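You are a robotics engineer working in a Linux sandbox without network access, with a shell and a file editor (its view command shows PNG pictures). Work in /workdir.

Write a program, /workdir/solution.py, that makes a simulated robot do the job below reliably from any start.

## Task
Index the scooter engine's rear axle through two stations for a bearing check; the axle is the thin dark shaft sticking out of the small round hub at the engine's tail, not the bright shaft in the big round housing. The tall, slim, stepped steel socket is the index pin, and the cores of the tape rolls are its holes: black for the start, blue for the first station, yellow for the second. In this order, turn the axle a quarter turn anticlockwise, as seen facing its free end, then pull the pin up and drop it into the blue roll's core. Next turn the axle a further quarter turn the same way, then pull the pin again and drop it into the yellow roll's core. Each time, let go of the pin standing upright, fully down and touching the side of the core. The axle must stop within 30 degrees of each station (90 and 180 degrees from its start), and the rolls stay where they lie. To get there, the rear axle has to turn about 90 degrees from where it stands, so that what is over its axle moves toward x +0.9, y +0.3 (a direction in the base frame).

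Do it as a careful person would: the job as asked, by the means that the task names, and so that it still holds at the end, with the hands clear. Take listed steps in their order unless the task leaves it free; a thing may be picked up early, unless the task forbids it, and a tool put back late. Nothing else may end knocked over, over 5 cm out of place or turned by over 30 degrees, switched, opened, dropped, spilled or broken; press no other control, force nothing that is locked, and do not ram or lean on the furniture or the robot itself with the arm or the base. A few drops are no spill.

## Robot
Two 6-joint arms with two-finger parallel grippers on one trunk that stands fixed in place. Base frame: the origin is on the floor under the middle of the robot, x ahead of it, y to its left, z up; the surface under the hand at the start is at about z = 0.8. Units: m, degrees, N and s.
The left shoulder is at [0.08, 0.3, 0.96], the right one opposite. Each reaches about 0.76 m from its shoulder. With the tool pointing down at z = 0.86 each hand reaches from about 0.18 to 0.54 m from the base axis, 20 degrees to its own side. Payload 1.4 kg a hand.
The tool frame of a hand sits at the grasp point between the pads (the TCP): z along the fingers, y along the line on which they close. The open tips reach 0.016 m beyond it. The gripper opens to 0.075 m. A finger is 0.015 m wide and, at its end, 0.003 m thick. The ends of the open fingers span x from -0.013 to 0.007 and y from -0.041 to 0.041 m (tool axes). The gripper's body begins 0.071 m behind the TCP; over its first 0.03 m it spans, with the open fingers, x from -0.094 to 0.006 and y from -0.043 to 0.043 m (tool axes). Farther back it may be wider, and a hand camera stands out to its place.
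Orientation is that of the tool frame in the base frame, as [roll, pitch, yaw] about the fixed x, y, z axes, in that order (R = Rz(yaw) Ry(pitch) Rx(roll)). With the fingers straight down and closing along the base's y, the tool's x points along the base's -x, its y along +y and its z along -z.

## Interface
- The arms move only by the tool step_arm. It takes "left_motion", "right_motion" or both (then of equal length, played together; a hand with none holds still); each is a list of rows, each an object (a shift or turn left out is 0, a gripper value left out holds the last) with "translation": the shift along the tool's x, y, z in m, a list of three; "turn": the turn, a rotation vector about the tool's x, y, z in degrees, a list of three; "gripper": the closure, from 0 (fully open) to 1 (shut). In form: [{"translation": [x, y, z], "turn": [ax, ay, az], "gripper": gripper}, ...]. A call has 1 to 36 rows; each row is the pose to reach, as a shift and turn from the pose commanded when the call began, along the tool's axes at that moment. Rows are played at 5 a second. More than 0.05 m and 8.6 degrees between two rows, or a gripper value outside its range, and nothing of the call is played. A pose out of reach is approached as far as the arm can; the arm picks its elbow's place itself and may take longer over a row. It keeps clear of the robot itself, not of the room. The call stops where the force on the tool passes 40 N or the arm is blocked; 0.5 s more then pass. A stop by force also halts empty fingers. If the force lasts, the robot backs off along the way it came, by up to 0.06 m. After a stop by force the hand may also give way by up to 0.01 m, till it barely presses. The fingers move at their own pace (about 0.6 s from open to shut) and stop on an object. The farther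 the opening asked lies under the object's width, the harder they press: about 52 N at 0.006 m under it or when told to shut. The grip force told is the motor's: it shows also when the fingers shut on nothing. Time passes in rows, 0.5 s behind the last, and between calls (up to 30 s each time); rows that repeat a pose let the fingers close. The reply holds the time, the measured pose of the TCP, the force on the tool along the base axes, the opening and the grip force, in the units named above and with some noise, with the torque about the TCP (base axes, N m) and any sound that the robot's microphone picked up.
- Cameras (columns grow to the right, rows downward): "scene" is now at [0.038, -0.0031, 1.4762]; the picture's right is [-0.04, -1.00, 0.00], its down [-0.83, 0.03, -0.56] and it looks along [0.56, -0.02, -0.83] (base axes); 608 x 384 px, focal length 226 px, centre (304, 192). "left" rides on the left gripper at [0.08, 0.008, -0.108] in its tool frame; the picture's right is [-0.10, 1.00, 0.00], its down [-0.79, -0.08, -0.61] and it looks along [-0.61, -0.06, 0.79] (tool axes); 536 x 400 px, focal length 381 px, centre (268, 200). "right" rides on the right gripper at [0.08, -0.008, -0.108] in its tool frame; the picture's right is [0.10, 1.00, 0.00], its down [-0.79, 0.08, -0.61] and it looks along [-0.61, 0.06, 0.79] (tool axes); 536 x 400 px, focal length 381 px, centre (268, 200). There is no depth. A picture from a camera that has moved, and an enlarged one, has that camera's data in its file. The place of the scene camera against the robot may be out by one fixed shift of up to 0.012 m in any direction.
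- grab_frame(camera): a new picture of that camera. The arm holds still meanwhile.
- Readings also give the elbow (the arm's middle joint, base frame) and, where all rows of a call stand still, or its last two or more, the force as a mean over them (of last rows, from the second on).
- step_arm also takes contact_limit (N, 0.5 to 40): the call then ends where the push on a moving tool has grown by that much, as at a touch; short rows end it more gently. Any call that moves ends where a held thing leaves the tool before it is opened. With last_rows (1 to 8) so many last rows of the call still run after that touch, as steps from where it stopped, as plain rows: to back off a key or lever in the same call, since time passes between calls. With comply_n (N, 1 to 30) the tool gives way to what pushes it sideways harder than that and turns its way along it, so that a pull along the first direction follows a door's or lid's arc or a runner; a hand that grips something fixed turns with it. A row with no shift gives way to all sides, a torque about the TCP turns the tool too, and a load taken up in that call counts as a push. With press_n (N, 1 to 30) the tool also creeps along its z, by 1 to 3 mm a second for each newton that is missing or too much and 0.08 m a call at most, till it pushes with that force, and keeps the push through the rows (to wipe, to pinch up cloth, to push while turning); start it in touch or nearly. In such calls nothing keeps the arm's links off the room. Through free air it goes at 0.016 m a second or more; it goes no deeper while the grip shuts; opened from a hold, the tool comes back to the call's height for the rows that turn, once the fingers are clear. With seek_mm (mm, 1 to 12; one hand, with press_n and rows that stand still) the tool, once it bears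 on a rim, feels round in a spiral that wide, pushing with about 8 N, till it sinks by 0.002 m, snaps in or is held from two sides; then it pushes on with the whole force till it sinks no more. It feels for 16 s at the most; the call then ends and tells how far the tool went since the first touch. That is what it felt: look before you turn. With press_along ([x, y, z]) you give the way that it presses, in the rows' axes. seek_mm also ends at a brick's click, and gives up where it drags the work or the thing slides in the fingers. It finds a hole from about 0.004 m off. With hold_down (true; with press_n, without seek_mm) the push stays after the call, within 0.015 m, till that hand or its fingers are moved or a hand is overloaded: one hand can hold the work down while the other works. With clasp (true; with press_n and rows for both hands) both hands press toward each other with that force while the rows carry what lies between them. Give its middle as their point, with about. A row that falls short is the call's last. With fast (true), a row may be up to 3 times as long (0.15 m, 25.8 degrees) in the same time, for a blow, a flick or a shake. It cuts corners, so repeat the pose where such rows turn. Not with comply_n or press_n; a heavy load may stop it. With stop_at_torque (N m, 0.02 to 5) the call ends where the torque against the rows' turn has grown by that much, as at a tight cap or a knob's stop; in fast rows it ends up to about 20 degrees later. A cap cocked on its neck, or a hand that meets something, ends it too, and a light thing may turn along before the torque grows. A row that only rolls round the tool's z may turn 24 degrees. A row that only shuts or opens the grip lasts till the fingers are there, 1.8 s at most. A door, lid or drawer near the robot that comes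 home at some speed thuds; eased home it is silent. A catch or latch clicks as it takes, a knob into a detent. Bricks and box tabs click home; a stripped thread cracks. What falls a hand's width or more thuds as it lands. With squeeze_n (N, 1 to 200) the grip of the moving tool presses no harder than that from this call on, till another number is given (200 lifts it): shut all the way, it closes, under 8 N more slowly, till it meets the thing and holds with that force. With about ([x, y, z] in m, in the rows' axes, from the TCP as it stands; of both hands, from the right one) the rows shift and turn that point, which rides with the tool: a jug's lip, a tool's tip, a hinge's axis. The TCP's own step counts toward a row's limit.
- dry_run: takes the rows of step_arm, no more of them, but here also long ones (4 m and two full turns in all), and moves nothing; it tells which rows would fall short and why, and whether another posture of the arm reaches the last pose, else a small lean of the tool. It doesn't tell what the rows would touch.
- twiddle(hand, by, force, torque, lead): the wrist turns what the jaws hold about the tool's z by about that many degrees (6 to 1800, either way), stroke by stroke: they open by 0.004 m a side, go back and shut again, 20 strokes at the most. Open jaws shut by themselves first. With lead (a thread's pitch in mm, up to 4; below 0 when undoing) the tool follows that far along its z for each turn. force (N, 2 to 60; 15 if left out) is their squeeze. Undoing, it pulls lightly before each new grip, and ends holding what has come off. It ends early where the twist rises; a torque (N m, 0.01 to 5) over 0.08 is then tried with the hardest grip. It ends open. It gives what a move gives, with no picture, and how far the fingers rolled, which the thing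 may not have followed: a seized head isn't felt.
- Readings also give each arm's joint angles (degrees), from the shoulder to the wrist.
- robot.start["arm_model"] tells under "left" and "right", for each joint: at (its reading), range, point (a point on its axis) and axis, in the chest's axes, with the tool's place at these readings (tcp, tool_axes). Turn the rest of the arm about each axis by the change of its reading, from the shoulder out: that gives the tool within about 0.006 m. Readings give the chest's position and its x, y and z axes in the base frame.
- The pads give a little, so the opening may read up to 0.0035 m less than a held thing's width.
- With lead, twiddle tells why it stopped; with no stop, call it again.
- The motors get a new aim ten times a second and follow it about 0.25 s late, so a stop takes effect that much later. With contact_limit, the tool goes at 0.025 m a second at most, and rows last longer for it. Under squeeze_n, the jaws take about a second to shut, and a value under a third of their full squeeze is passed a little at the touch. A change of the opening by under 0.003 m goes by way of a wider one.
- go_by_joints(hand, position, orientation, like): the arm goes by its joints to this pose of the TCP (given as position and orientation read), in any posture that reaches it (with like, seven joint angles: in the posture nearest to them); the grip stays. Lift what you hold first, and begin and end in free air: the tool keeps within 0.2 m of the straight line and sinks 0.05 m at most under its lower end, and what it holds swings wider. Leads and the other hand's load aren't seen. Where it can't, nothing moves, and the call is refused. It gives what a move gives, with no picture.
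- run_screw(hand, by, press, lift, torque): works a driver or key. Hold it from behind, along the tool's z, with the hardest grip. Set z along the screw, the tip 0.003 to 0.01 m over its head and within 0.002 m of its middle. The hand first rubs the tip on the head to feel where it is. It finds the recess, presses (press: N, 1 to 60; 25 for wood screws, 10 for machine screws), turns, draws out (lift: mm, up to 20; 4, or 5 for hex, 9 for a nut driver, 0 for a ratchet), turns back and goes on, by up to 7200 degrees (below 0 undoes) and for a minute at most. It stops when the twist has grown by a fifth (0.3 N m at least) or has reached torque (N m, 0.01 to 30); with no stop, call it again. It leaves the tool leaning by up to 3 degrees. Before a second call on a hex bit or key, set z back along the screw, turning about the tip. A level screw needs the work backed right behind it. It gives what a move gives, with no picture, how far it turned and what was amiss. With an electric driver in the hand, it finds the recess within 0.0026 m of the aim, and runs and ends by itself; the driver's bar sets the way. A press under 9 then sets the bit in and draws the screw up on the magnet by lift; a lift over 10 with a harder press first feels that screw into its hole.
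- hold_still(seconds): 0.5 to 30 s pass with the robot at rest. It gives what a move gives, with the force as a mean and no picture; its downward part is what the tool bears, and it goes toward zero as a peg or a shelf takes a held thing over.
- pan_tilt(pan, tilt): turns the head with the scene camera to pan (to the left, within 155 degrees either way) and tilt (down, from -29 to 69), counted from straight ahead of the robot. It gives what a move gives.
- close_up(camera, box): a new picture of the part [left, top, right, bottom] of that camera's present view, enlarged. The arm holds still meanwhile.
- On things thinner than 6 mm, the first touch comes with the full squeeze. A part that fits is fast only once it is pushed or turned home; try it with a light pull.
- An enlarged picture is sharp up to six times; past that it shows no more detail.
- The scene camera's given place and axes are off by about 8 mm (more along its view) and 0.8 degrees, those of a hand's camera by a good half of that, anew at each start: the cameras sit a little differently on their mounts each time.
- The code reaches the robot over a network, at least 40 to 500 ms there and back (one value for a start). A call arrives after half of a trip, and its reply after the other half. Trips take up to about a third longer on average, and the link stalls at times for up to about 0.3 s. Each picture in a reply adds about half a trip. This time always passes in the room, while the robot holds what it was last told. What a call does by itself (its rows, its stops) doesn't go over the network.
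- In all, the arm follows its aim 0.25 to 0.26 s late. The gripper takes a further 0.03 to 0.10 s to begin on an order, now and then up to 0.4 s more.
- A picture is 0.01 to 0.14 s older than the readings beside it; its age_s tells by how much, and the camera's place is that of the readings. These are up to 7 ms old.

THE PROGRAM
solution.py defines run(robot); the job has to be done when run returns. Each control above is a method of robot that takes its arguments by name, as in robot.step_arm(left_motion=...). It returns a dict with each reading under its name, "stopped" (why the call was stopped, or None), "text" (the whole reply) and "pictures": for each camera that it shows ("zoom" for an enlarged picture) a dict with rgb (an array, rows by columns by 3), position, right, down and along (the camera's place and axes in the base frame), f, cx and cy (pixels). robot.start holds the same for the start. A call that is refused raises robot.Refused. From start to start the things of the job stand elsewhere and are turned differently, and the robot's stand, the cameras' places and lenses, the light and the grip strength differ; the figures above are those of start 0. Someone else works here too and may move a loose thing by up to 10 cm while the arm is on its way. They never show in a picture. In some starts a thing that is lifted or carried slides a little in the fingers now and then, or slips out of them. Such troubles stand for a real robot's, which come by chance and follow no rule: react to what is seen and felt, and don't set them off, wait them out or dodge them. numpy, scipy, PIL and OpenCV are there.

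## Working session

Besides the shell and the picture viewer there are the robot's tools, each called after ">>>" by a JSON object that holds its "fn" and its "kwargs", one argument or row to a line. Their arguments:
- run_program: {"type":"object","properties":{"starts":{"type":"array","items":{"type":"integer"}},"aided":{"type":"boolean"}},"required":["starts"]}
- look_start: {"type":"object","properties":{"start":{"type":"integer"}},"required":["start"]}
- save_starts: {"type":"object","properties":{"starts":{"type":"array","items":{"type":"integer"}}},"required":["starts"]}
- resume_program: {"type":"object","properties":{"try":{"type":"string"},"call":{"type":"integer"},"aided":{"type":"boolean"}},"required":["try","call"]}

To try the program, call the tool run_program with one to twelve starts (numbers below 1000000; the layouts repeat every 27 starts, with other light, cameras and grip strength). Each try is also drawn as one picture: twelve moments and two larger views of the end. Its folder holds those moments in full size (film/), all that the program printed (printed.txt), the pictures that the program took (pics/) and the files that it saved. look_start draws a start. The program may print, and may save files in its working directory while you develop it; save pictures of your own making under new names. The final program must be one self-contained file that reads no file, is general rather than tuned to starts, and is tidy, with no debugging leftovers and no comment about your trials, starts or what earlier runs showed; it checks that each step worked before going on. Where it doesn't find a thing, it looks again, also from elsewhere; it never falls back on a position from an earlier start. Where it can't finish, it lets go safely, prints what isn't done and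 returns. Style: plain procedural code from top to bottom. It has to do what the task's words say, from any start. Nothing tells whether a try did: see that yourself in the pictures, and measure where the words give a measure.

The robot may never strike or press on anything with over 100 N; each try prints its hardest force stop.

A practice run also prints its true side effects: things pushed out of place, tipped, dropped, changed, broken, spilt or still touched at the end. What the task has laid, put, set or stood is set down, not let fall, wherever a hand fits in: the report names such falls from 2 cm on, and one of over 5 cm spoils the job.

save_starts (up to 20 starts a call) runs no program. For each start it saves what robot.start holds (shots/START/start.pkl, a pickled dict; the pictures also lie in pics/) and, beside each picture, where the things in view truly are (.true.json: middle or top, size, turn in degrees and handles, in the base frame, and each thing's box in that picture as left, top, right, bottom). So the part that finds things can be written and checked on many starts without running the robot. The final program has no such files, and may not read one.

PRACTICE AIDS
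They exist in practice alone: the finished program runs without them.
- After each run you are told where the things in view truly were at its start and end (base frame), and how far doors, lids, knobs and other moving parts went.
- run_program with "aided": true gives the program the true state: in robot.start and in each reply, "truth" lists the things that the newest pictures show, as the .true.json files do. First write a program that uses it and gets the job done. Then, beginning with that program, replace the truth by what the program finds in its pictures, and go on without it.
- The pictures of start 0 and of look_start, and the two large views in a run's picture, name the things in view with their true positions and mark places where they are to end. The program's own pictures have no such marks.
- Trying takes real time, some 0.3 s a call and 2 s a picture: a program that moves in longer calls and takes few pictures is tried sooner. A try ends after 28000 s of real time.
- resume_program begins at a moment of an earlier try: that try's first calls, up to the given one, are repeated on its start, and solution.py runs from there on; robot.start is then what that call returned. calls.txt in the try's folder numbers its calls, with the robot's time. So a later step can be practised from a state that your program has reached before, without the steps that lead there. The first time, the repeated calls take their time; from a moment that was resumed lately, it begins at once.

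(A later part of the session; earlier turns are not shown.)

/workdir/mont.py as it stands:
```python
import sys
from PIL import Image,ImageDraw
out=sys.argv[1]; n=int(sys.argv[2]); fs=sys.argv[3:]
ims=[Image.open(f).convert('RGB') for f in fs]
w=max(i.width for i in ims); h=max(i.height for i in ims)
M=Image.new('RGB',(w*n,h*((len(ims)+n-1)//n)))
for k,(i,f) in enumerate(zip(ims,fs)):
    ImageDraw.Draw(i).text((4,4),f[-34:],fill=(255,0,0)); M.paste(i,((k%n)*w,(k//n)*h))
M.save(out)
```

```bash
cd /workdir && cat runs/014_start0/log.txt | sed 's/ANG [0-9.a-zN]* //' | cut -c1-190; python mont.py my/a.png 4 $(ls runs/014_start0/pics/0[1-9]*.png runs/014_start0/pics/1*.png 2>/dev/null| grep -v scene | head -20)
```

```text
    spot black [0.45  0.055 0.819] 0.682 0.27
    spot blue [ 0.35  -0.035  0.819] 0.839 0.205
    calib left None [-2.7  1.6 -4.2] 1.0
hover    t 11.7 None off [ 1.9  0.2 -3.5] [-0.   0.3 -0.1] F [-7.7, 5.1, -1.9] gap 0.075 0.0 [0.45, 0.05, 0.84] 0 [[0.345, -0.037], [0.378, -0.164], [0.45, 0.05]]
    roll black 0.492 0.529 0.293 [455.8  47.6 819.6] [-2.3 -0.4]
    roll black 0.508 0.603 0.477 [454.6  47.1 819.5] [-1.8 -0.8]
    standing 0.421 0.769 [455.7  47.1 799.5] [-0.4 -0.3]
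    off [13.6 -3.1 33.7]
at       t 15.7 None off [-3.6  1.7 -6.1] [ 0.1 -1.  -0.1] F [1.2, 0.3, 1.8] gap 0.075 0.1 [0.45, 0.05, 0.84] 0 [[0.345, -0.037], [0.378, -0.164], [0.45, 0.05]]
    roll black 0.624 0.721 0.835 [453.1  45.8 819.3] [-2.1 -0.9]
    standing 0.379 0.558 [456.   44.3 801. ] [0.6 0.1]
    off [-2.5 -2.7 -1.1]
at       t 18.2 None off [5.1 1.7 5.5] [ 0.1  1.  -0.2] F [1.4, -0.5, -0.6] gap 0.075 0.1 [0.45, 0.05, 0.84] 0 [[0.345, -0.037], [0.378, -0.164], [0.45, 0.05]]
    roll black 0.587 0.699 0.925 [453.5  46.1 820.1] [-2.2 -0.9]
    standing 0.359 0.615 [456.5  44.4 802. ] [0.8 0.4]
    off [-0.4  1.  -0.6]
closed   t 21.8 None off [0.5 0.5 0.5] [-0.   0.1 -0.1] F [-1.3, 1.2, -0.5] gap 0.0229 50.9 [0.449, 0.049, 0.84] 2 [[0.345, -0.037], [0.378, -0.164], [0.45, 0.05]]
lift     t 23.5 None off [ 6.9  1.6 10. ] [-0.1  1.5 -0.2] F [-3.1, 1.9, -3.5] gap 0.0206 39.0 [0.447, 0.049, 0.84] 0 [[0.345, -0.037], [0.378, -0.164], [0.45, 0.05]]
lift     t 24.9 None off [ 8.6  1.2 12.2] [-0.   2.  -0.1] F [0.8, 0.0, -3.1] gap 0.0206 51.9 [0.448, 0.049, 0.859] 1 [[0.345, -0.037], [0.378, -0.164], [0.45, 0.05]]
lift     t 26.0 None off [ 8.1  1.  11.6] [-0.   1.9 -0.1] F [-1.0, -0.2, -4.9] gap 0.0206 51.5 [0.449, 0.048, 0.874] 1 [[0.345, -0.037], [0.378, -0.164], [0.45, 0.05]]
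mid      t 27.8 None off [5.2 2.8 7.8] [-0.1  1.6 -0.6] F [-1.1, -0.7, -2.6] gap 0.0206 51.9 [0.4, 0.01, 0.872] 0 [[0.345, -0.037], [0.378, -0.164], [0.45, 0.05]]
over     t 30.6 None off [5.7 1.  7.4] [0.4 1.8 0.1] F [3.1, -2.2, -1.3] gap 0.0206 51.4 [0.346, -0.036, 0.873] 1 [[0.345, -0.037], [0.378, -0.164], [0.45, 0.05]]
    roll blue 0.52 0.61 0.916 [349.8 -41.6 821.7] [-1.6 -0.6]
z0.1     t 34.2 None off [7.5 1.4 5.3] [-0.3  1.6 -0.2] F [-0.3, -0.5, -2.8] gap 0.0206 51.5 [0.345, -0.037, 0.861] 1 [[0.345, -0.037], [0.378, -0.164], [0.45, 0.05]]
    roll blue 0.572 0.654 0.706 [349.6 -42.  821.5] [-1.9  0.1]
z0.08    t 39.9 None off [6.5 0.2 6.6] [0.1 1.5 0. ] F [4.1, -4.1, -1.1] gap 0.0206 51.6 [0.345, -0.037, 0.841] 1 [[0.345, -0.037], [0.378, -0.164], [0.45, 0.05]]
    roll blue 0.598 0.691 0.911 [349.5 -41.4 821.6] [-1.9  0.1]
z0.074   t 45.3 None off [-17.3  -0.1 -14.7] [-0.2 -3.7 -0.1] F [0.8, -1.4, 7.1] gap 0.0206 51.9 [0.345, -0.038, 0.84] 1 [[0.345, -0.037], [0.378, -0.164], [0.45, 0.05]]
    roll blue 0.597 0.691 0.839 [349.4 -40.7 820.1] [-1.9 -0.1]
side     t 46.8 None off [-17.3  -1.8 -14.6] [-0.1 -3.7 -0.1] F [-1.0, 0.5, 5.2] gap 0.0206 52.2 [0.345, -0.037, 0.84] 1 [[0.345, -0.037], [0.378, -0.164], [0.45, 0.05]]
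    roll blue 0.602 0.706 0.91 [349.6 -40.4 820. ] [-1.8 -0.1]
side     t 48.4 None off [-17.5  -3.2 -14.4] [ 0.1 -3.7 -0.1] F [-1.3, -2.0, 6.3] gap 0.0206 52.5 [0.346, -0.037, 0.84] 1 [[0.345, -0.037], [0.378, -0.164], [0.45, 0.05]]
    roll blue 0.603 0.699 0.946 [349.6 -40.4 819.9] [-1.8 -0. ]
side     t 50.0 None off [-17.5  -4.7 -14.5] [ 0.4 -3.7 -0.2] F [0.0, -1.0, 6.4] gap 0.0206 52.1 [0.346, -0.037, 0.84] 1 [[0.345, -0.037], [0.378, -0.164], [0.45, 0.05]]
    roll blue 0.606 0.691 0.909 [349.9 -40.1 819.9] [-1.8 -0.2]
side     t 51.6 None off [-17.4  -6.1 -14.5] [ 0.7 -3.7 -0.3] F [-1.2, -1.3, 6.5] gap 0.0206 51.4 [0.346, -0.037, 0.84] 2 [[0.345, -0.037], [0.378, -0.164], [0.45, 0.05]]
    roll blue 0.611 0.699 0.921 [350.  -39.8 819.8] [-1.8 -0.4]
down     t 53.3 None off [-18.2  -6.  -16.2] [ 0.6 -3.7 -0.3] F [-0.7, -1.0, 6.8] gap 0.0206 52.1 [0.346, -0.037, 0.84] 2 [[0.345, -0.037], [0.378, -0.164], [0.45, 0.05]]
[351.4 -41.6 879.8]
down     t 54.6 None off [-18.9  -6.  -18. ] [ 0.7 -3.7 -0.3] F [-0.4, -0.7, 8.0] gap 0.0206 51.7 [0.346, -0.037, 0.84] 2 [[0.345, -0.037], [0.378, -0.164], [0.45, 0.05]]
[351.5 -41.5 879.7]
down     t 55.9 None off [-19.9  -6.  -19.6] [ 0.7 -3.8 -0.3] F [1.2, -2.1, 10.3] gap 0.0206 51.8 [0.346, -0.037, 0.84] 2 [[0.345, -0.037], [0.378, -0.164], [0.45, 0.05]]
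[351.7 -41.8 879.6]
down     t 57.2 None off [-20.7  -5.8 -21.1] [ 0.7 -3.9 -0.3] F [1.1, -2.5, 9.5] gap 0.0206 52.0 [0.347, -0.037, 0.84] 2 [[0.345, -0.037], [0.378, -0.164], [0.45, 0.05]]
[352.  -41.8 879.3]
down     t 58.6 None off [-22.8  -5.7 -22.6] [ 0.6 -4.2 -0.3] F [0.7, -2.4, 12.7] gap 0.0206 51.0 [0.347, -0.038, 0.84] 2 [[0.345, -0.037], [0.378, -0.164], [0.45, 0.05]]
[352.9 -42.7 879.5]
down     t 59.9 None off [-24.1  -5.4 -24. ] [ 0.7 -4.4 -0.3] F [1.6, -3.7, 12.3] gap 0.0206 51.9 [0.347, -0.038, 0.84] 2 [[0.345, -0.037], [0.378, -0.164], [0.45, 0.05]]
[353.6 -42.9 879.3]
    roll blue 0.599 0.684 0.803 [349.9 -40.  819.3] [-2.  -0.4]
open     t 64.3 None off [-1.1 -1.3 -1.4] [ 0.1 -0.2  0. ] F [-1.3, -0.3, -0.1] gap 0.0748 0.1 [0.346, -0.038, 0.84] 0 [[0.345, -0.037], [0.378, -0.164], [0.45, 0.05]]
    roll blue 0.595 0.676 0.919 [349.3 -41.4 820.9] [-1.8  0. ]
    standing 0.377 0.529 [351.4 -44.5 804.1] [ 0.  -0.5]
    offset [-3.2 -0.8  1.1]
```

View /workdir/my/a.png

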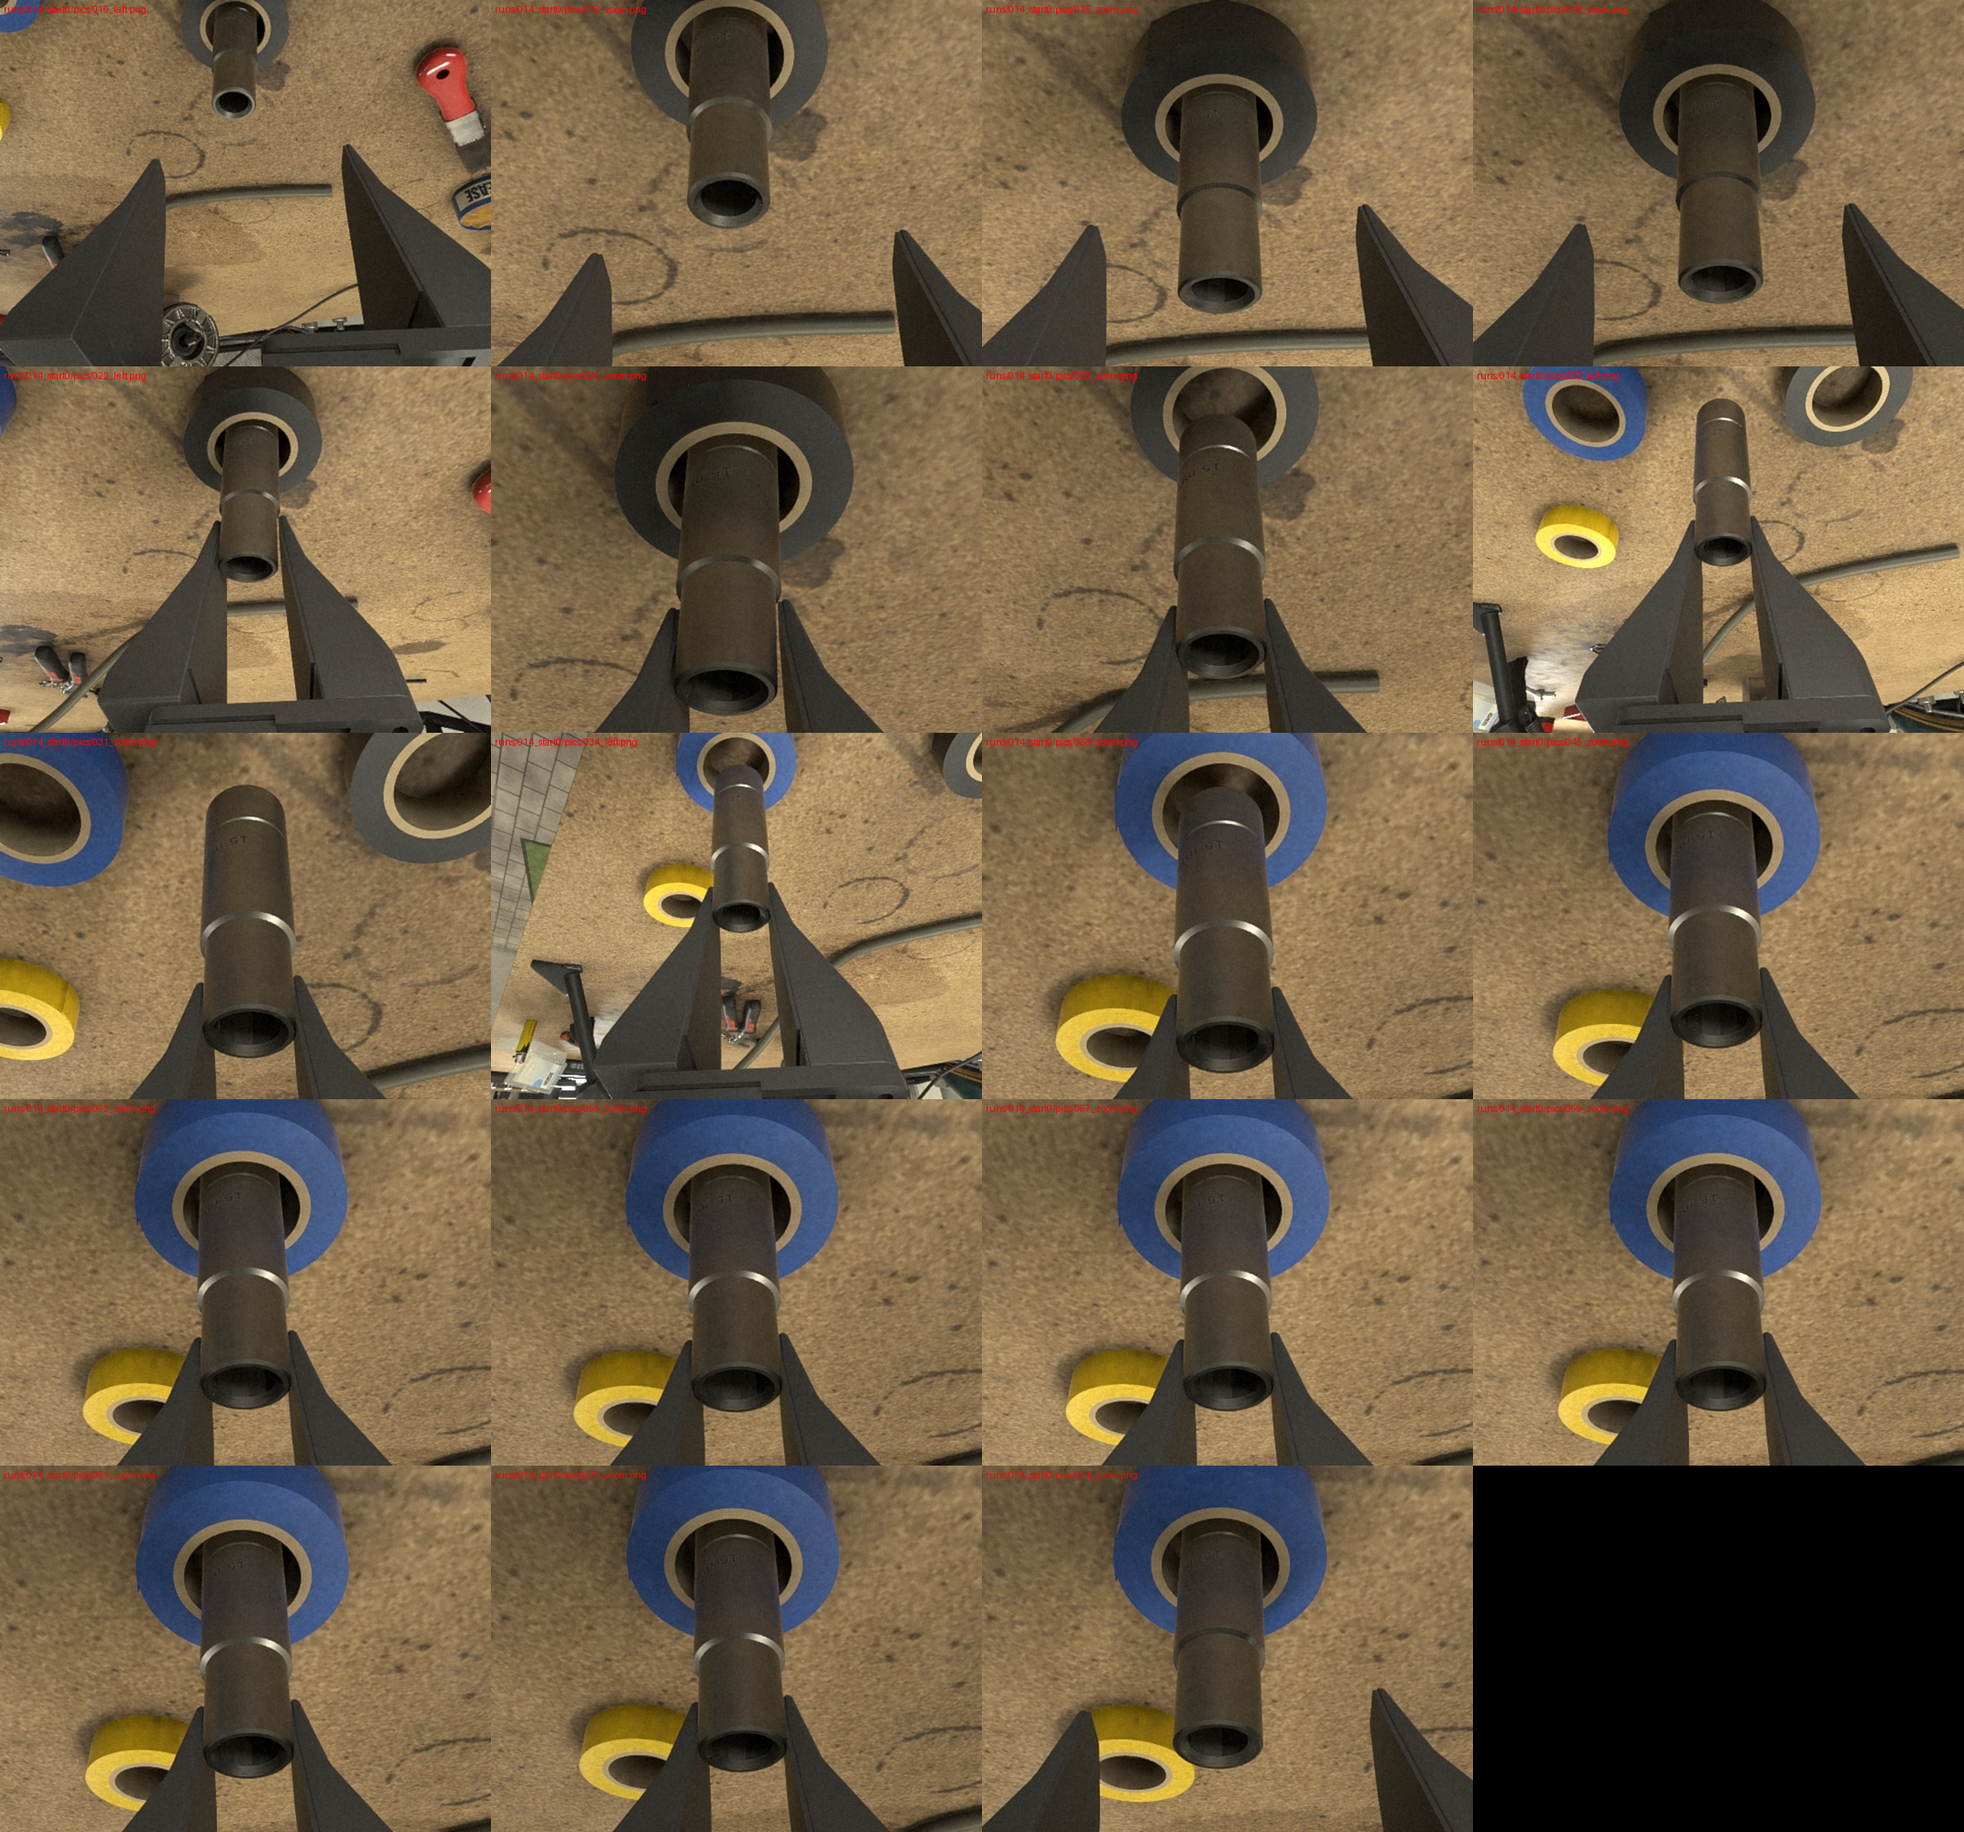

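```bash
cd /workdir && ls && wc -l src/*.py *.py && cat src/10_base.py src/20_fit.py
```

```text
body.py
build.sh
dbg.py
dev.py
head.py
kin.py
lib0.py
main.py
mont.py
my
pics
plan.py
runs
shots
solution.py
src
start0
t1.py
t10.py
t11.py
t12.py
t13.py
t14.py
t2.py
t3.py
t4.py
t5.py
t6.py
t7.py
t8.py
t9.py
tab.py
vis0.py
    85 src/10_base.py
   124 src/20_fit.py
   108 src/30_arm.py
    59 src/35_travel.py
    71 src/40_cam.py
   108 src/45_head.py
    47 src/50_hub.py
   110 src/55_axle.py
    44 src/60_pin.py
    38 body.py
    11 dbg.py
    19 dev.py
     7 head.py
    20 kin.py
    83 lib0.py
    52 main.py
     9 mont.py
    54 plan.py
   812 solution.py
    13 t1.py
     9 t10.py
    19 t11.py
     6 t12.py
    17 t13.py
    14 t14.py
    38 t2.py
    28 t3.py
    29 t4.py
    14 t5.py
     8 t6.py
    24 t7.py
    17 t8.py
    10 t9.py
    14 tab.py
    87 vis0.py
  2208 total
"""Index a scooter engine's rear axle through two stations, moving the index pin from roll to roll.

The arms are soft and their readings are a few millimetres and degrees off, so the head camera only
says roughly where things are. Each hand then fits a 3-D outline of the thing to its own camera's
picture and moves relative to that. Units: metres, degrees, seconds.
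"""
from types import SimpleNamespace

import cv2
import numpy as np
from scipy import ndimage
from scipy.optimize import least_squares
from scipy.spatial.transform import Rotation

UP = np.array([0.0, 0.0, 1.0])
BENCH = 0.8
GREY, WARM, STEEL = (1 / 3, 1 / 3, 1 / 3), (1.3, 0, -0.6), (0.3, 0.3, 0.5)

# The robot.
SIDE = {"left": 1, "right": -1}
UPPER_ARM, FOREARM, ELBOW_OFFSET, WRIST, TOOL_LENGTH, TOOL_OFFSET = 0.264, 0.245, 0.06, 0.074, 0.1663, 0.044
ELBOW_STRAIGHT = np.degrees(np.arctan2(ELBOW_OFFSET, FOREARM))
JOINT_LOW = np.array([-145, -85, ELBOW_STRAIGHT + 6, -86, 5, -115])
JOINT_HIGH = np.array([145, 115, 172, 86, 175, 115])
DEAD_BAND = np.array([0.2, 0.55, 0.4, 0.4, 0.2, 0.2])
FOLDED = np.array([-8.0, 95.0, 80.0, 90.0, 0.0])
OPENING = 0.075
HEAD_VIEWS = ((0, 48), (-25, 45), (25, 45), (0, 62), (0, 35))
FINGER_OUTLINE = np.array([[-24.2, 0, -8.0], [-5.6, 0, 15.4], [5.2, 0, 15.7],
                           [8.2, 1.1, 12.0], [8.2, 5.9, -14.2], [8.2, 16.4, -39.2]]) / 1000

# The engine's tail: rings on the hub's face as (radius, +1 if brighter outside), and the axle.
HUB_RINGS = ((0.0282, 1), (0.0318, -1), (0.0473, 1), (0.0505, -1))
HUB_RADIUS, HUB_DEPTH = 0.054, 0.025
AXLE_LENGTH, AXLE_RADIUS, AXLE_DIMPLE, AXLE_HEIGHT = 0.0315, 0.008, 0.0027, 0.109
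AXLE_TOP_MOVES = np.array([0.9, 0.3, 0.0])
STROKE, AXLE_TOLERANCE = 30, 10
SPLINES, SPLINE_END, SPLINE_RADII = 18, 0.007, (0.0088, 0.0091, 0.0094)

# The tape rolls. For each: its log colour against the bench, and a mix of colours in which it is dark.
ROLL_RADIUS, ROLL_HEIGHT, CORE_OUTSIDE, CORE_INSIDE = 0.031, 0.019, 0.0204, 0.0172
TAPE_COLOUR = {"black": (-0.49, -0.35, -0.15), "blue": (-0.38, -0.05, 0.55), "yellow": (0.43, 0.46, -0.07)}
TAPE_MIX = {"black": (1.2, 0, -0.4), "blue": (1.2, 0, -0.4), "yellow": (0, -0.5, 1.2)}

# The pin.
PIN_LENGTH, PIN_RADIUS, PIN_STEP, PIN_NECK = 0.08, 0.012, 0.052, 0.0108


class Trouble(Exception):
    """A step cannot be finished."""


# ---------------------------------------------------------------------------------- geometry

def unit(vector):
    return np.asarray(vector, float) / np.linalg.norm(vector)


def turned(vector):
    """Rotation matrix of a rotation vector in degrees."""
    return Rotation.from_rotvec(vector, degrees=True).as_matrix()


def turn_between(first, second):
    """Rotation vector in degrees that takes the axes first to the axes second."""
    return Rotation.from_matrix(second @ first.T).as_rotvec(degrees=True)


def across(axis):
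    """Two unit vectors that are square to the axis and to each other."""
    first = unit(np.cross(axis, UP if abs(axis[2]) < 0.8 else [1.0, 0, 0]))
    return first, np.cross(axis, first)


def leaned(axis, lean):
    """The axis, leaned sideways by two small angles in radians."""
    first, second = across(axis)
    return unit(axis + lean[0] * first + lean[1] * second)


def flat(vector, axis=UP):
    """The part of a vector that is square to the axis."""
    return vector - (vector @ axis) * axis


# ---------------------------------------------------------------------------------- fitting outlines
# An outline is an array of edge samples: each has its place, its direction and the way to its bright side.

def project(pic, points):
    offset = points - pic["position"]
    depth = offset @ pic["along"]
    return np.stack([pic["cx"] + pic["f"] * (offset @ pic["right"]) / depth,
                     pic["cy"] + pic["f"] * (offset @ pic["down"]) / depth], -1)


def ring(centre, axis, radius, sign, count=48):
    first, second = across(axis)
    angle = np.arange(count)[:, None] * 2 * np.pi / count
    out = np.cos(angle) * first + np.sin(angle) * second
    return np.stack([centre + radius * out, np.cross(axis, out), sign * out], 1)


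def segment(start, end, bright, count):
    points = start + (np.arange(count)[:, None] + 0.5) / count * (end - start)
    return np.stack([points, np.tile(unit(end - start), (count, 1)), np.tile(bright, (count, 1))], 1)


def sides(pic, centre, axis, radius, low, high, count):
    """The two straight edges of a dark cylinder as the camera sees them."""
    sight = flat(pic["position"] - centre, axis)
    share = radius / np.linalg.norm(sight)
    parts = []
    for side in (-1, 1):
        out = share * unit(sight) + side * np.sqrt(1 - share ** 2) * np.cross(axis, unit(sight))
        parts.append(segment(centre + radius * out + low * axis, centre + radius * out + high * axis, out, count))
    return np.concatenate(parts)


def arc(pic, centre, axis, radius, sign, middle, half, count):
    """Part of a ring, reaching half degrees either way from its middle; 0 is the side toward the camera."""
    near = unit(flat(pic["position"] - centre, axis))
    angle = np.radians(middle + np.linspace(-half, half, count))[:, None]
    out = np.cos(angle) * near + np.sin(angle) * np.cross(axis, near)
    return np.stack([centre + radius * out, np.cross(axis, out), sign * out], 1)


def shifted(outline, shift):
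    return outline + np.array([shift, np.zeros(3), np.zeros(3)])


def in_picture(pic, outline):
    """The pixels of an outline, and its normals toward the bright side."""
    points, direction, bright = np.moveaxis(outline, -2, 0)
    at = project(pic, points)
    along = project(pic, points + 1e-4 * direction) - at
    normal = along[..., ::-1] * [1, -1] / np.linalg.norm(along, axis=-1, keepdims=True)
    return at, normal * np.sign((normal * (project(pic, points + 1e-4 * bright) - at)).sum(-1, keepdims=True))


def channel(pic, weights=GREY):
    """A mix of the colours on a log scale, so that edges count alike in any light."""
    return np.log(cv2.GaussianBlur(pic["rgb"].astype(np.float32), (0, 0), 0.8) + 12) @ np.float32(weights)


def sample(image, at):
    return ndimage.map_coordinates(image, [at[..., 1] - 0.5, at[..., 0] - 0.5], order=1, mode="nearest")


def edge_directions(image, blur):
    """The image's gradient, cut to about unit length wherever there is a clear edge."""
    down, right = np.gradient(cv2.GaussianBlur(image, (0, 0), blur))
    size = np.hypot(right, down) + 0.03
    return right / size, down / size


def search(pic, image, outline, spread, depths=(0.0,), blur=1.2):
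    """Slide an outline over the picture by up to spread pixels; return the best score and its shift."""
    size = 2 * spread + 1
    right, down = (np.pad(part, size) for part in edge_directions(image, blur))
    middle = outline[:, 0].mean(0)
    best_score, best_shift = -1.0, np.zeros(3)
    for depth in depths:
        shift = depth * unit(middle - pic["position"])
        at, normal = in_picture(pic, shifted(outline, shift))
        votes = np.zeros((size, size), np.float32)
        for (u, v), (nu, nv) in zip(np.floor(at).astype(int) + size - spread, normal):
            if 0 <= u <= right.shape[1] - size and 0 <= v <= right.shape[0] - size:
                votes += nu * right[v:v + size, u:u + size] + nv * down[v:v + size, u:u + size]
        v, u = np.unravel_index(votes.argmax(), votes.shape)
        if votes[v, u] / len(at) > best_score:
            pixel = (middle + shift - pic["position"]) @ pic["along"] / pic["f"]
            best_score = votes[v, u] / len(at)
            best_shift = shift + pixel * ((u - spread) * pic["right"] + (v - spread) * pic["down"])
    return best_score, best_shift


def snap(image, at, normal, reach):
    """For each sample the steepest rising edge within reach pixels, and whether there is one."""
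    steps = np.arange(-reach - 0.5, reach + 0.6, 0.25)
    profile = sample(image, at[:, None] + steps[:, None] * normal[:, None])
    slope = profile[:, 4:] - profile[:, :-4]
    peak = slope.argmax(1)
    inner = np.clip(peak, 2, slope.shape[1] - 3)
    low, top, high = (slope[np.arange(len(at)), inner + k] for k in (-2, 0, 2))
    fine = 0.25 * np.clip((high - low) / np.maximum(2 * top - low - high, 1e-6), -1, 1)
    inside = ((at > 2) & (at < np.array(image.shape[::-1]) - 2)).all(1)
    return at + (steps[2:-2][inner] + fine)[:, None] * normal, inside & (peak == inner) & (top > 0.03)


def fit(pic, image, model, loose, reaches=(4, 2.5, 2)):
    """Fit the parameters of model(x), which start at 0 and may stray by about loose, to the edges.

    Returns them with the share of the outline that lies on an edge.
    """
    loose = np.array(loose, float)
    x = np.zeros(len(loose))
    for reach in reaches:
        at, normal = in_picture(pic, model(x * loose))
        edge, found = snap(image, at, normal, reach)

        def misfit(x):
            off = ((project(pic, model(x * loose)[:, 0]) - edge) * normal).sum(1)[found] / (0.25 * reach)
            return np.r_[np.sign(off) * np.sqrt(np.log1p(off ** 2)), 0.5 * x]

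        result = least_squares(misfit, x, ftol=1e-4)
        x = result.x
    return x * loose, (np.abs(result.fun[:found.sum()]) < 1.3).sum() / len(found)
```

```bash
cd /workdir && cat src/30_arm.py src/35_travel.py src/40_cam.py
```

```text
# ---------------------------------------------------------------------------------- the arms
# A pose is (place, axes) of a tool. Joint angles are six numbers, from the shoulder to the wrist.

def shoulder(hand):
    return np.array([0.06, 0.3 * SIDE[hand], 0.9602])


def links(hand, q):
    """The shoulder, elbow and two wrist points, the last wrist joint's axis, and the tool's pose."""
    side = SIDE[hand]
    axes = turned([0, 0, -side * q[0]])
    points = [shoulder(hand) + 0.02 * axes[:, 0]]
    for angle, link in zip(q[1:4], ([0, 0, UPPER_ARM], [-ELBOW_OFFSET, 0, FOREARM], [0, 0, WRIST])):
        axes = axes @ turned([0, angle, 0])
        points.append(points[-1] + axes @ link)
    tool = axes @ turned([-side * (q[4] - 90), 0, 0]) @ turned([0, 0, -side * q[5]])
    return points, -axes[:, 0], (points[-1] + tool @ [TOOL_OFFSET, 0, TOOL_LENGTH], tool)


def pose_of(hand, q):
    return links(hand, q)[2]


def joints_for(hand, pose):
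    """The joint angles of a pose with the elbow up. Beyond reach, those of the arm at full stretch."""
    place, axes = pose
    side = SIDE[hand]
    reach = place - axes @ [TOOL_OFFSET, 0, TOOL_LENGTH] - shoulder(hand)
    out = unit(flat(reach))
    hinge = np.cross(UP, out)
    last = unit(flat(axes[:, 2], hinge))
    wrist = reach - 0.02 * out - WRIST * last
    forearm = np.hypot(FOREARM, ELBOW_OFFSET)
    stretch = (wrist @ wrist - UPPER_ARM ** 2 - forearm ** 2) / (2 * UPPER_ARM * forearm)
    bend = max(np.arccos(np.clip(stretch, -1, 1)), np.radians(JOINT_LOW[2] - ELBOW_STRAIGHT))
    lift = np.arctan2(wrist @ out, wrist[2]) - np.arctan2(forearm * np.sin(bend), UPPER_ARM + forearm * np.cos(bend))
    elbow = bend + np.radians(ELBOW_STRAIGHT)
    pitch = (np.arctan2(last @ out, last[2]) - lift - elbow + np.pi) % (2 * np.pi) - np.pi
    unrolled = np.cross(hinge, last)
    roll = np.arctan2(axes[:, 0] @ np.cross(axes[:, 2], unrolled), axes[:, 0] @ unrolled)
    return np.degrees([-side * np.arctan2(out[1], out[0]), lift, elbow, pitch,
                       np.pi / 2 + side * np.arcsin(axes[:, 2] @ hinge), -side * roll])


def measured(bot, hand):
    axes = Rotation.from_euler("xyz", bot.reading[hand + "_orientation"], degrees=True).as_matrix()
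    return np.array(bot.reading[hand + "_position"], float), axes


def finger_gap(bot, hand):
    return bot.reading[hand + "_finger_gap"]


def play(bot, hand, poses, closures=None, **options):
    """Move through poses, one a row. Returns False if the arm was stopped or fell short."""
    for first in range(0, len(poses), 36):
        place, axes = bot.aim[hand]
        rows = [{"translation": (axes.T @ (to - place)).tolist(), "turn": (axes.T @ turn_between(axes, to_axes)).tolist()}
                for to, to_axes in poses[first:first + 36]]
        for row, closure in zip(rows, [] if closures is None else closures[first:]):
            row["gripper"] = float(closure)
        bot.reading = bot.robot.step_arm(**{hand + "_motion": rows}, **options)
        if bot.reading["stopped"] or "out of reach" in bot.reading["text"]:
            LOG('STOP', bot.reading["stopped"], [l for l in bot.reading["text"].split("\n") if 'reach' in l])
            bot.aim[hand] = measured(bot, hand)
            return False
        bot.aim[hand] = poses[first + len(rows) - 1]
    return True


def straight(start, end, step=0.02, turn=5.0):
    """Poses on the straight line from start to end."""
    shift, swing = end[0] - start[0], turn_between(start[1], end[1])
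    count = int(max(np.linalg.norm(shift) / step, np.linalg.norm(swing) / turn)) + 1
    return [(start[0] + shift * share, turned(swing * share) @ start[1]) for share in np.arange(1, count + 1) / count]


def set_fingers(bot, hand, *gaps, **options):
    """Bring the fingers to each of these openings in turn."""
    return play(bot, hand, [bot.aim[hand]] * len(gaps), [1 - gap / OPENING for gap in gaps], **options)


def nudge(bot, hand, target, step=0.01):
    """One move toward a target reading. Each joint that has to move is led across its friction."""
    now = joints_for(hand, measured(bot, hand))
    wanted = joints_for(hand, target) - now
    lead = joints_for(hand, bot.aim[hand]) - now
    way = np.sign(wanted)
    lead = np.where(np.abs(wanted) > 0.06, way * np.clip(way * lead, 0.8 * DEAD_BAND, 3 * DEAD_BAND), 0.8 * lead)
    return play(bot, hand, straight(bot.aim[hand], pose_of(hand, np.clip(now + wanted + lead, JOINT_LOW, JOINT_HIGH)), step))


def settle(bot, hand, target, tolerance=0.001, tries=6, step=0.01):
    """Bring the reading to the target pose. Returns False if the arm was stopped."""
    for _ in range(tries):
        place, axes = measured(bot, hand)
        if np.linalg.norm(target[0] - place) < tolerance and np.linalg.norm(turn_between(axes, target[1])) < 700 * tolerance:
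            break
        if not nudge(bot, hand, target, step):
            return False
    return True


def slacken(bot, hand):
    """Aim at where the tool is, so that the arm stops pushing."""
    return play(bot, hand, straight(bot.aim[hand], measured(bot, hand)))


def pointing_down(azimuth, tilt):
    """Tool axes with the fingers down and tilted outward, for an arm that points to this azimuth."""
    return turned(azimuth * UP) @ turned([0, 180 - tilt, 0])


def azimuth_of(hand, point):
    out = point - shoulder(hand)
    return np.degrees(np.arctan2(out[1], out[0]))


def room(hand, poses):
    """How much room the joints have at these poses, and the arm over the bench; in degrees of the elbow."""
    angles = np.array([joints_for(hand, pose) for pose in poses])
    short = max(np.linalg.norm(pose_of(hand, q)[0] - pose[0]) for q, pose in zip(angles, poses))
    height = min(point[2] for q in angles for point in links(hand, q)[0]) - BENCH
    to_stops = np.minimum(angles - JOINT_LOW, JOINT_HIGH - angles) * [1, 1, 1, 2, 2, 3]
    return min(to_stops.min(), 700 * (height - 0.045)) - 1000 * short


def by_joints(hand, start, end):
    """Poses on the way that turns all joints evenly from start to end."""
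    first, last = joints_for(hand, start), joints_for(hand, end)
    for count in range(2, 200):
        poses = [pose_of(hand, q) for q in np.linspace(first, last, count)]
        if all(len(straight(one, other, 0.035, 7)) == 1 for one, other in zip(poses, poses[1:])):
            break
    return poses[1:]


def folded(hand, pose):
    """The arm drawn back and up, in the upright plane that it has at this pose."""
    return pose_of(hand, np.r_[joints_for(hand, pose)[0], FOLDED])


def travel(bot, hand, *poses):
    """Go through free air, past these poses."""
    way = [row for start, end in zip((bot.aim[hand],) + poses, poses) for row in by_joints(hand, start, end)]
    if not play(bot, hand, way):
        raise Trouble(f"the {hand} arm was stopped on its way")


def park(bot, hand):
    """Draw an arm back to where it hides nothing from the head camera."""
    if np.linalg.norm(bot.aim[hand][0] - folded(hand, bot.first_pose[hand])[0]) > 0.08:
        travel(bot, hand, folded(hand, bot.aim[hand]), folded(hand, bot.first_pose[hand]))


def reach_out(bot, hand, pose):
    travel(bot, hand, folded(hand, pose), pose)


def withdraw(bot, hand):
    """Take a hand out of its work by the way noted for it, and park the arm."""
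    for pose in bot.way_back[hand]:
        play(bot, hand, straight(bot.aim[hand], pose))
    bot.way_back[hand] = []
    park(bot, hand)


# ---------------------------------------------------------------------------------- the hand cameras

def hand_picture(bot, hand, around=None, radius=0.0):
    """A picture of a hand camera, with its place corrected; enlarged to a ball of space if one is given."""
    if around is None:
        pic = dict(bot.robot.grab_frame(camera=hand)["pictures"][hand])
    else:
        pic = enlarged(bot, hand, hand_view(bot, hand), around, radius)
    pic["position"] = pic["position"] - measured(bot, hand)[1] @ bot.camera_shift[hand]
    return pic


def hand_view(bot, hand):
    """Where a hand camera is now, without taking a picture."""
    first = bot.robot.start["pictures"][hand]
    (place, axes), (first_place, first_axes) = measured(bot, hand), bot.first_pose[hand]
    swing = axes @ first_axes.T
    return dict(first, position=place + swing @ (first["position"] - first_place) - axes @ bot.camera_shift[hand],
                **{name: swing @ first[name] for name in ("right", "down", "along")})


def enlarged(bot, camera, view, around, radius):
    """A close-up that just holds a ball of space."""
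    size = np.array(view["rgb"].shape[1::-1])
    share = 2 * radius * view["f"] / ((around - view["position"]) @ view["along"]) / size[1]
    half = np.clip(share, 1 / 6, 1) * size / 2
    middle = np.clip(project(view, around), half, size - half)
    box = np.r_[middle - half, middle + half].round().astype(int).tolist()
    return dict(bot.robot.close_up(camera=camera, box=box)["pictures"]["zoom"])


def finger_outline(pose, gap):
    place, axes = pose
    parts = []
    for side in (-1, 1):
        corners = place + ((FINGER_OUTLINE + [0, gap / 2, 0]) * [1, side, 1]) @ axes.T
        outward = side * axes[:, 1]
        for k, (bright, count) in enumerate(((-outward, 12), (-outward, 4), (axes[:, 2], 2), (outward, 10), (outward, 10))):
            parts.append(segment(corners[k], corners[k + 1], bright, count))
    return np.concatenate(parts)


def fit_fingers(pic, pose):
    """How far the open fingers appear from where they should (tool axes), and how well they fit."""
    place, axes = pose
    image = channel(pic, WARM)
    _, shift = search(pic, image, finger_outline(pose, OPENING), 30, np.arange(-0.02, 0.0201, 0.002))
    x, quality = fit(pic, image, lambda x: finger_outline((place + shift + x[:3], turned(x[3:]) @ axes), OPENING),
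                     [0.005] * 3 + [0.3] * 3)
    return axes.T @ (shift + x[:3]), quality


def calibrate(bot, hand):
    """Find how a hand camera sits on its mount, from where its own open fingers appear."""
    over_bench = -25 * SIDE[hand]
    for tilt in (None, 0, -10, 10):
        if bot.camera_quality[hand] > 0.8:
            return
        if tilt is None:
            pic, pose = bot.robot.start["pictures"][hand], bot.first_pose[hand]
        else:
            place = shoulder(hand) + turned(over_bench * UP) @ [0.27 + 0.003 * tilt, 0, 0]
            reach_out(bot, hand, (place, pointing_down(over_bench, tilt)))
            pic, pose = bot.robot.grab_frame(camera=hand)["pictures"][hand], measured(bot, hand)
            park(bot, hand)
        shift, quality = fit_fingers(pic, pose)
        DBG('calib', hand, tilt, mm(shift), quality)
        if quality > bot.camera_quality[hand]:
            bot.camera_shift[hand], bot.camera_quality[hand] = shift, quality
```

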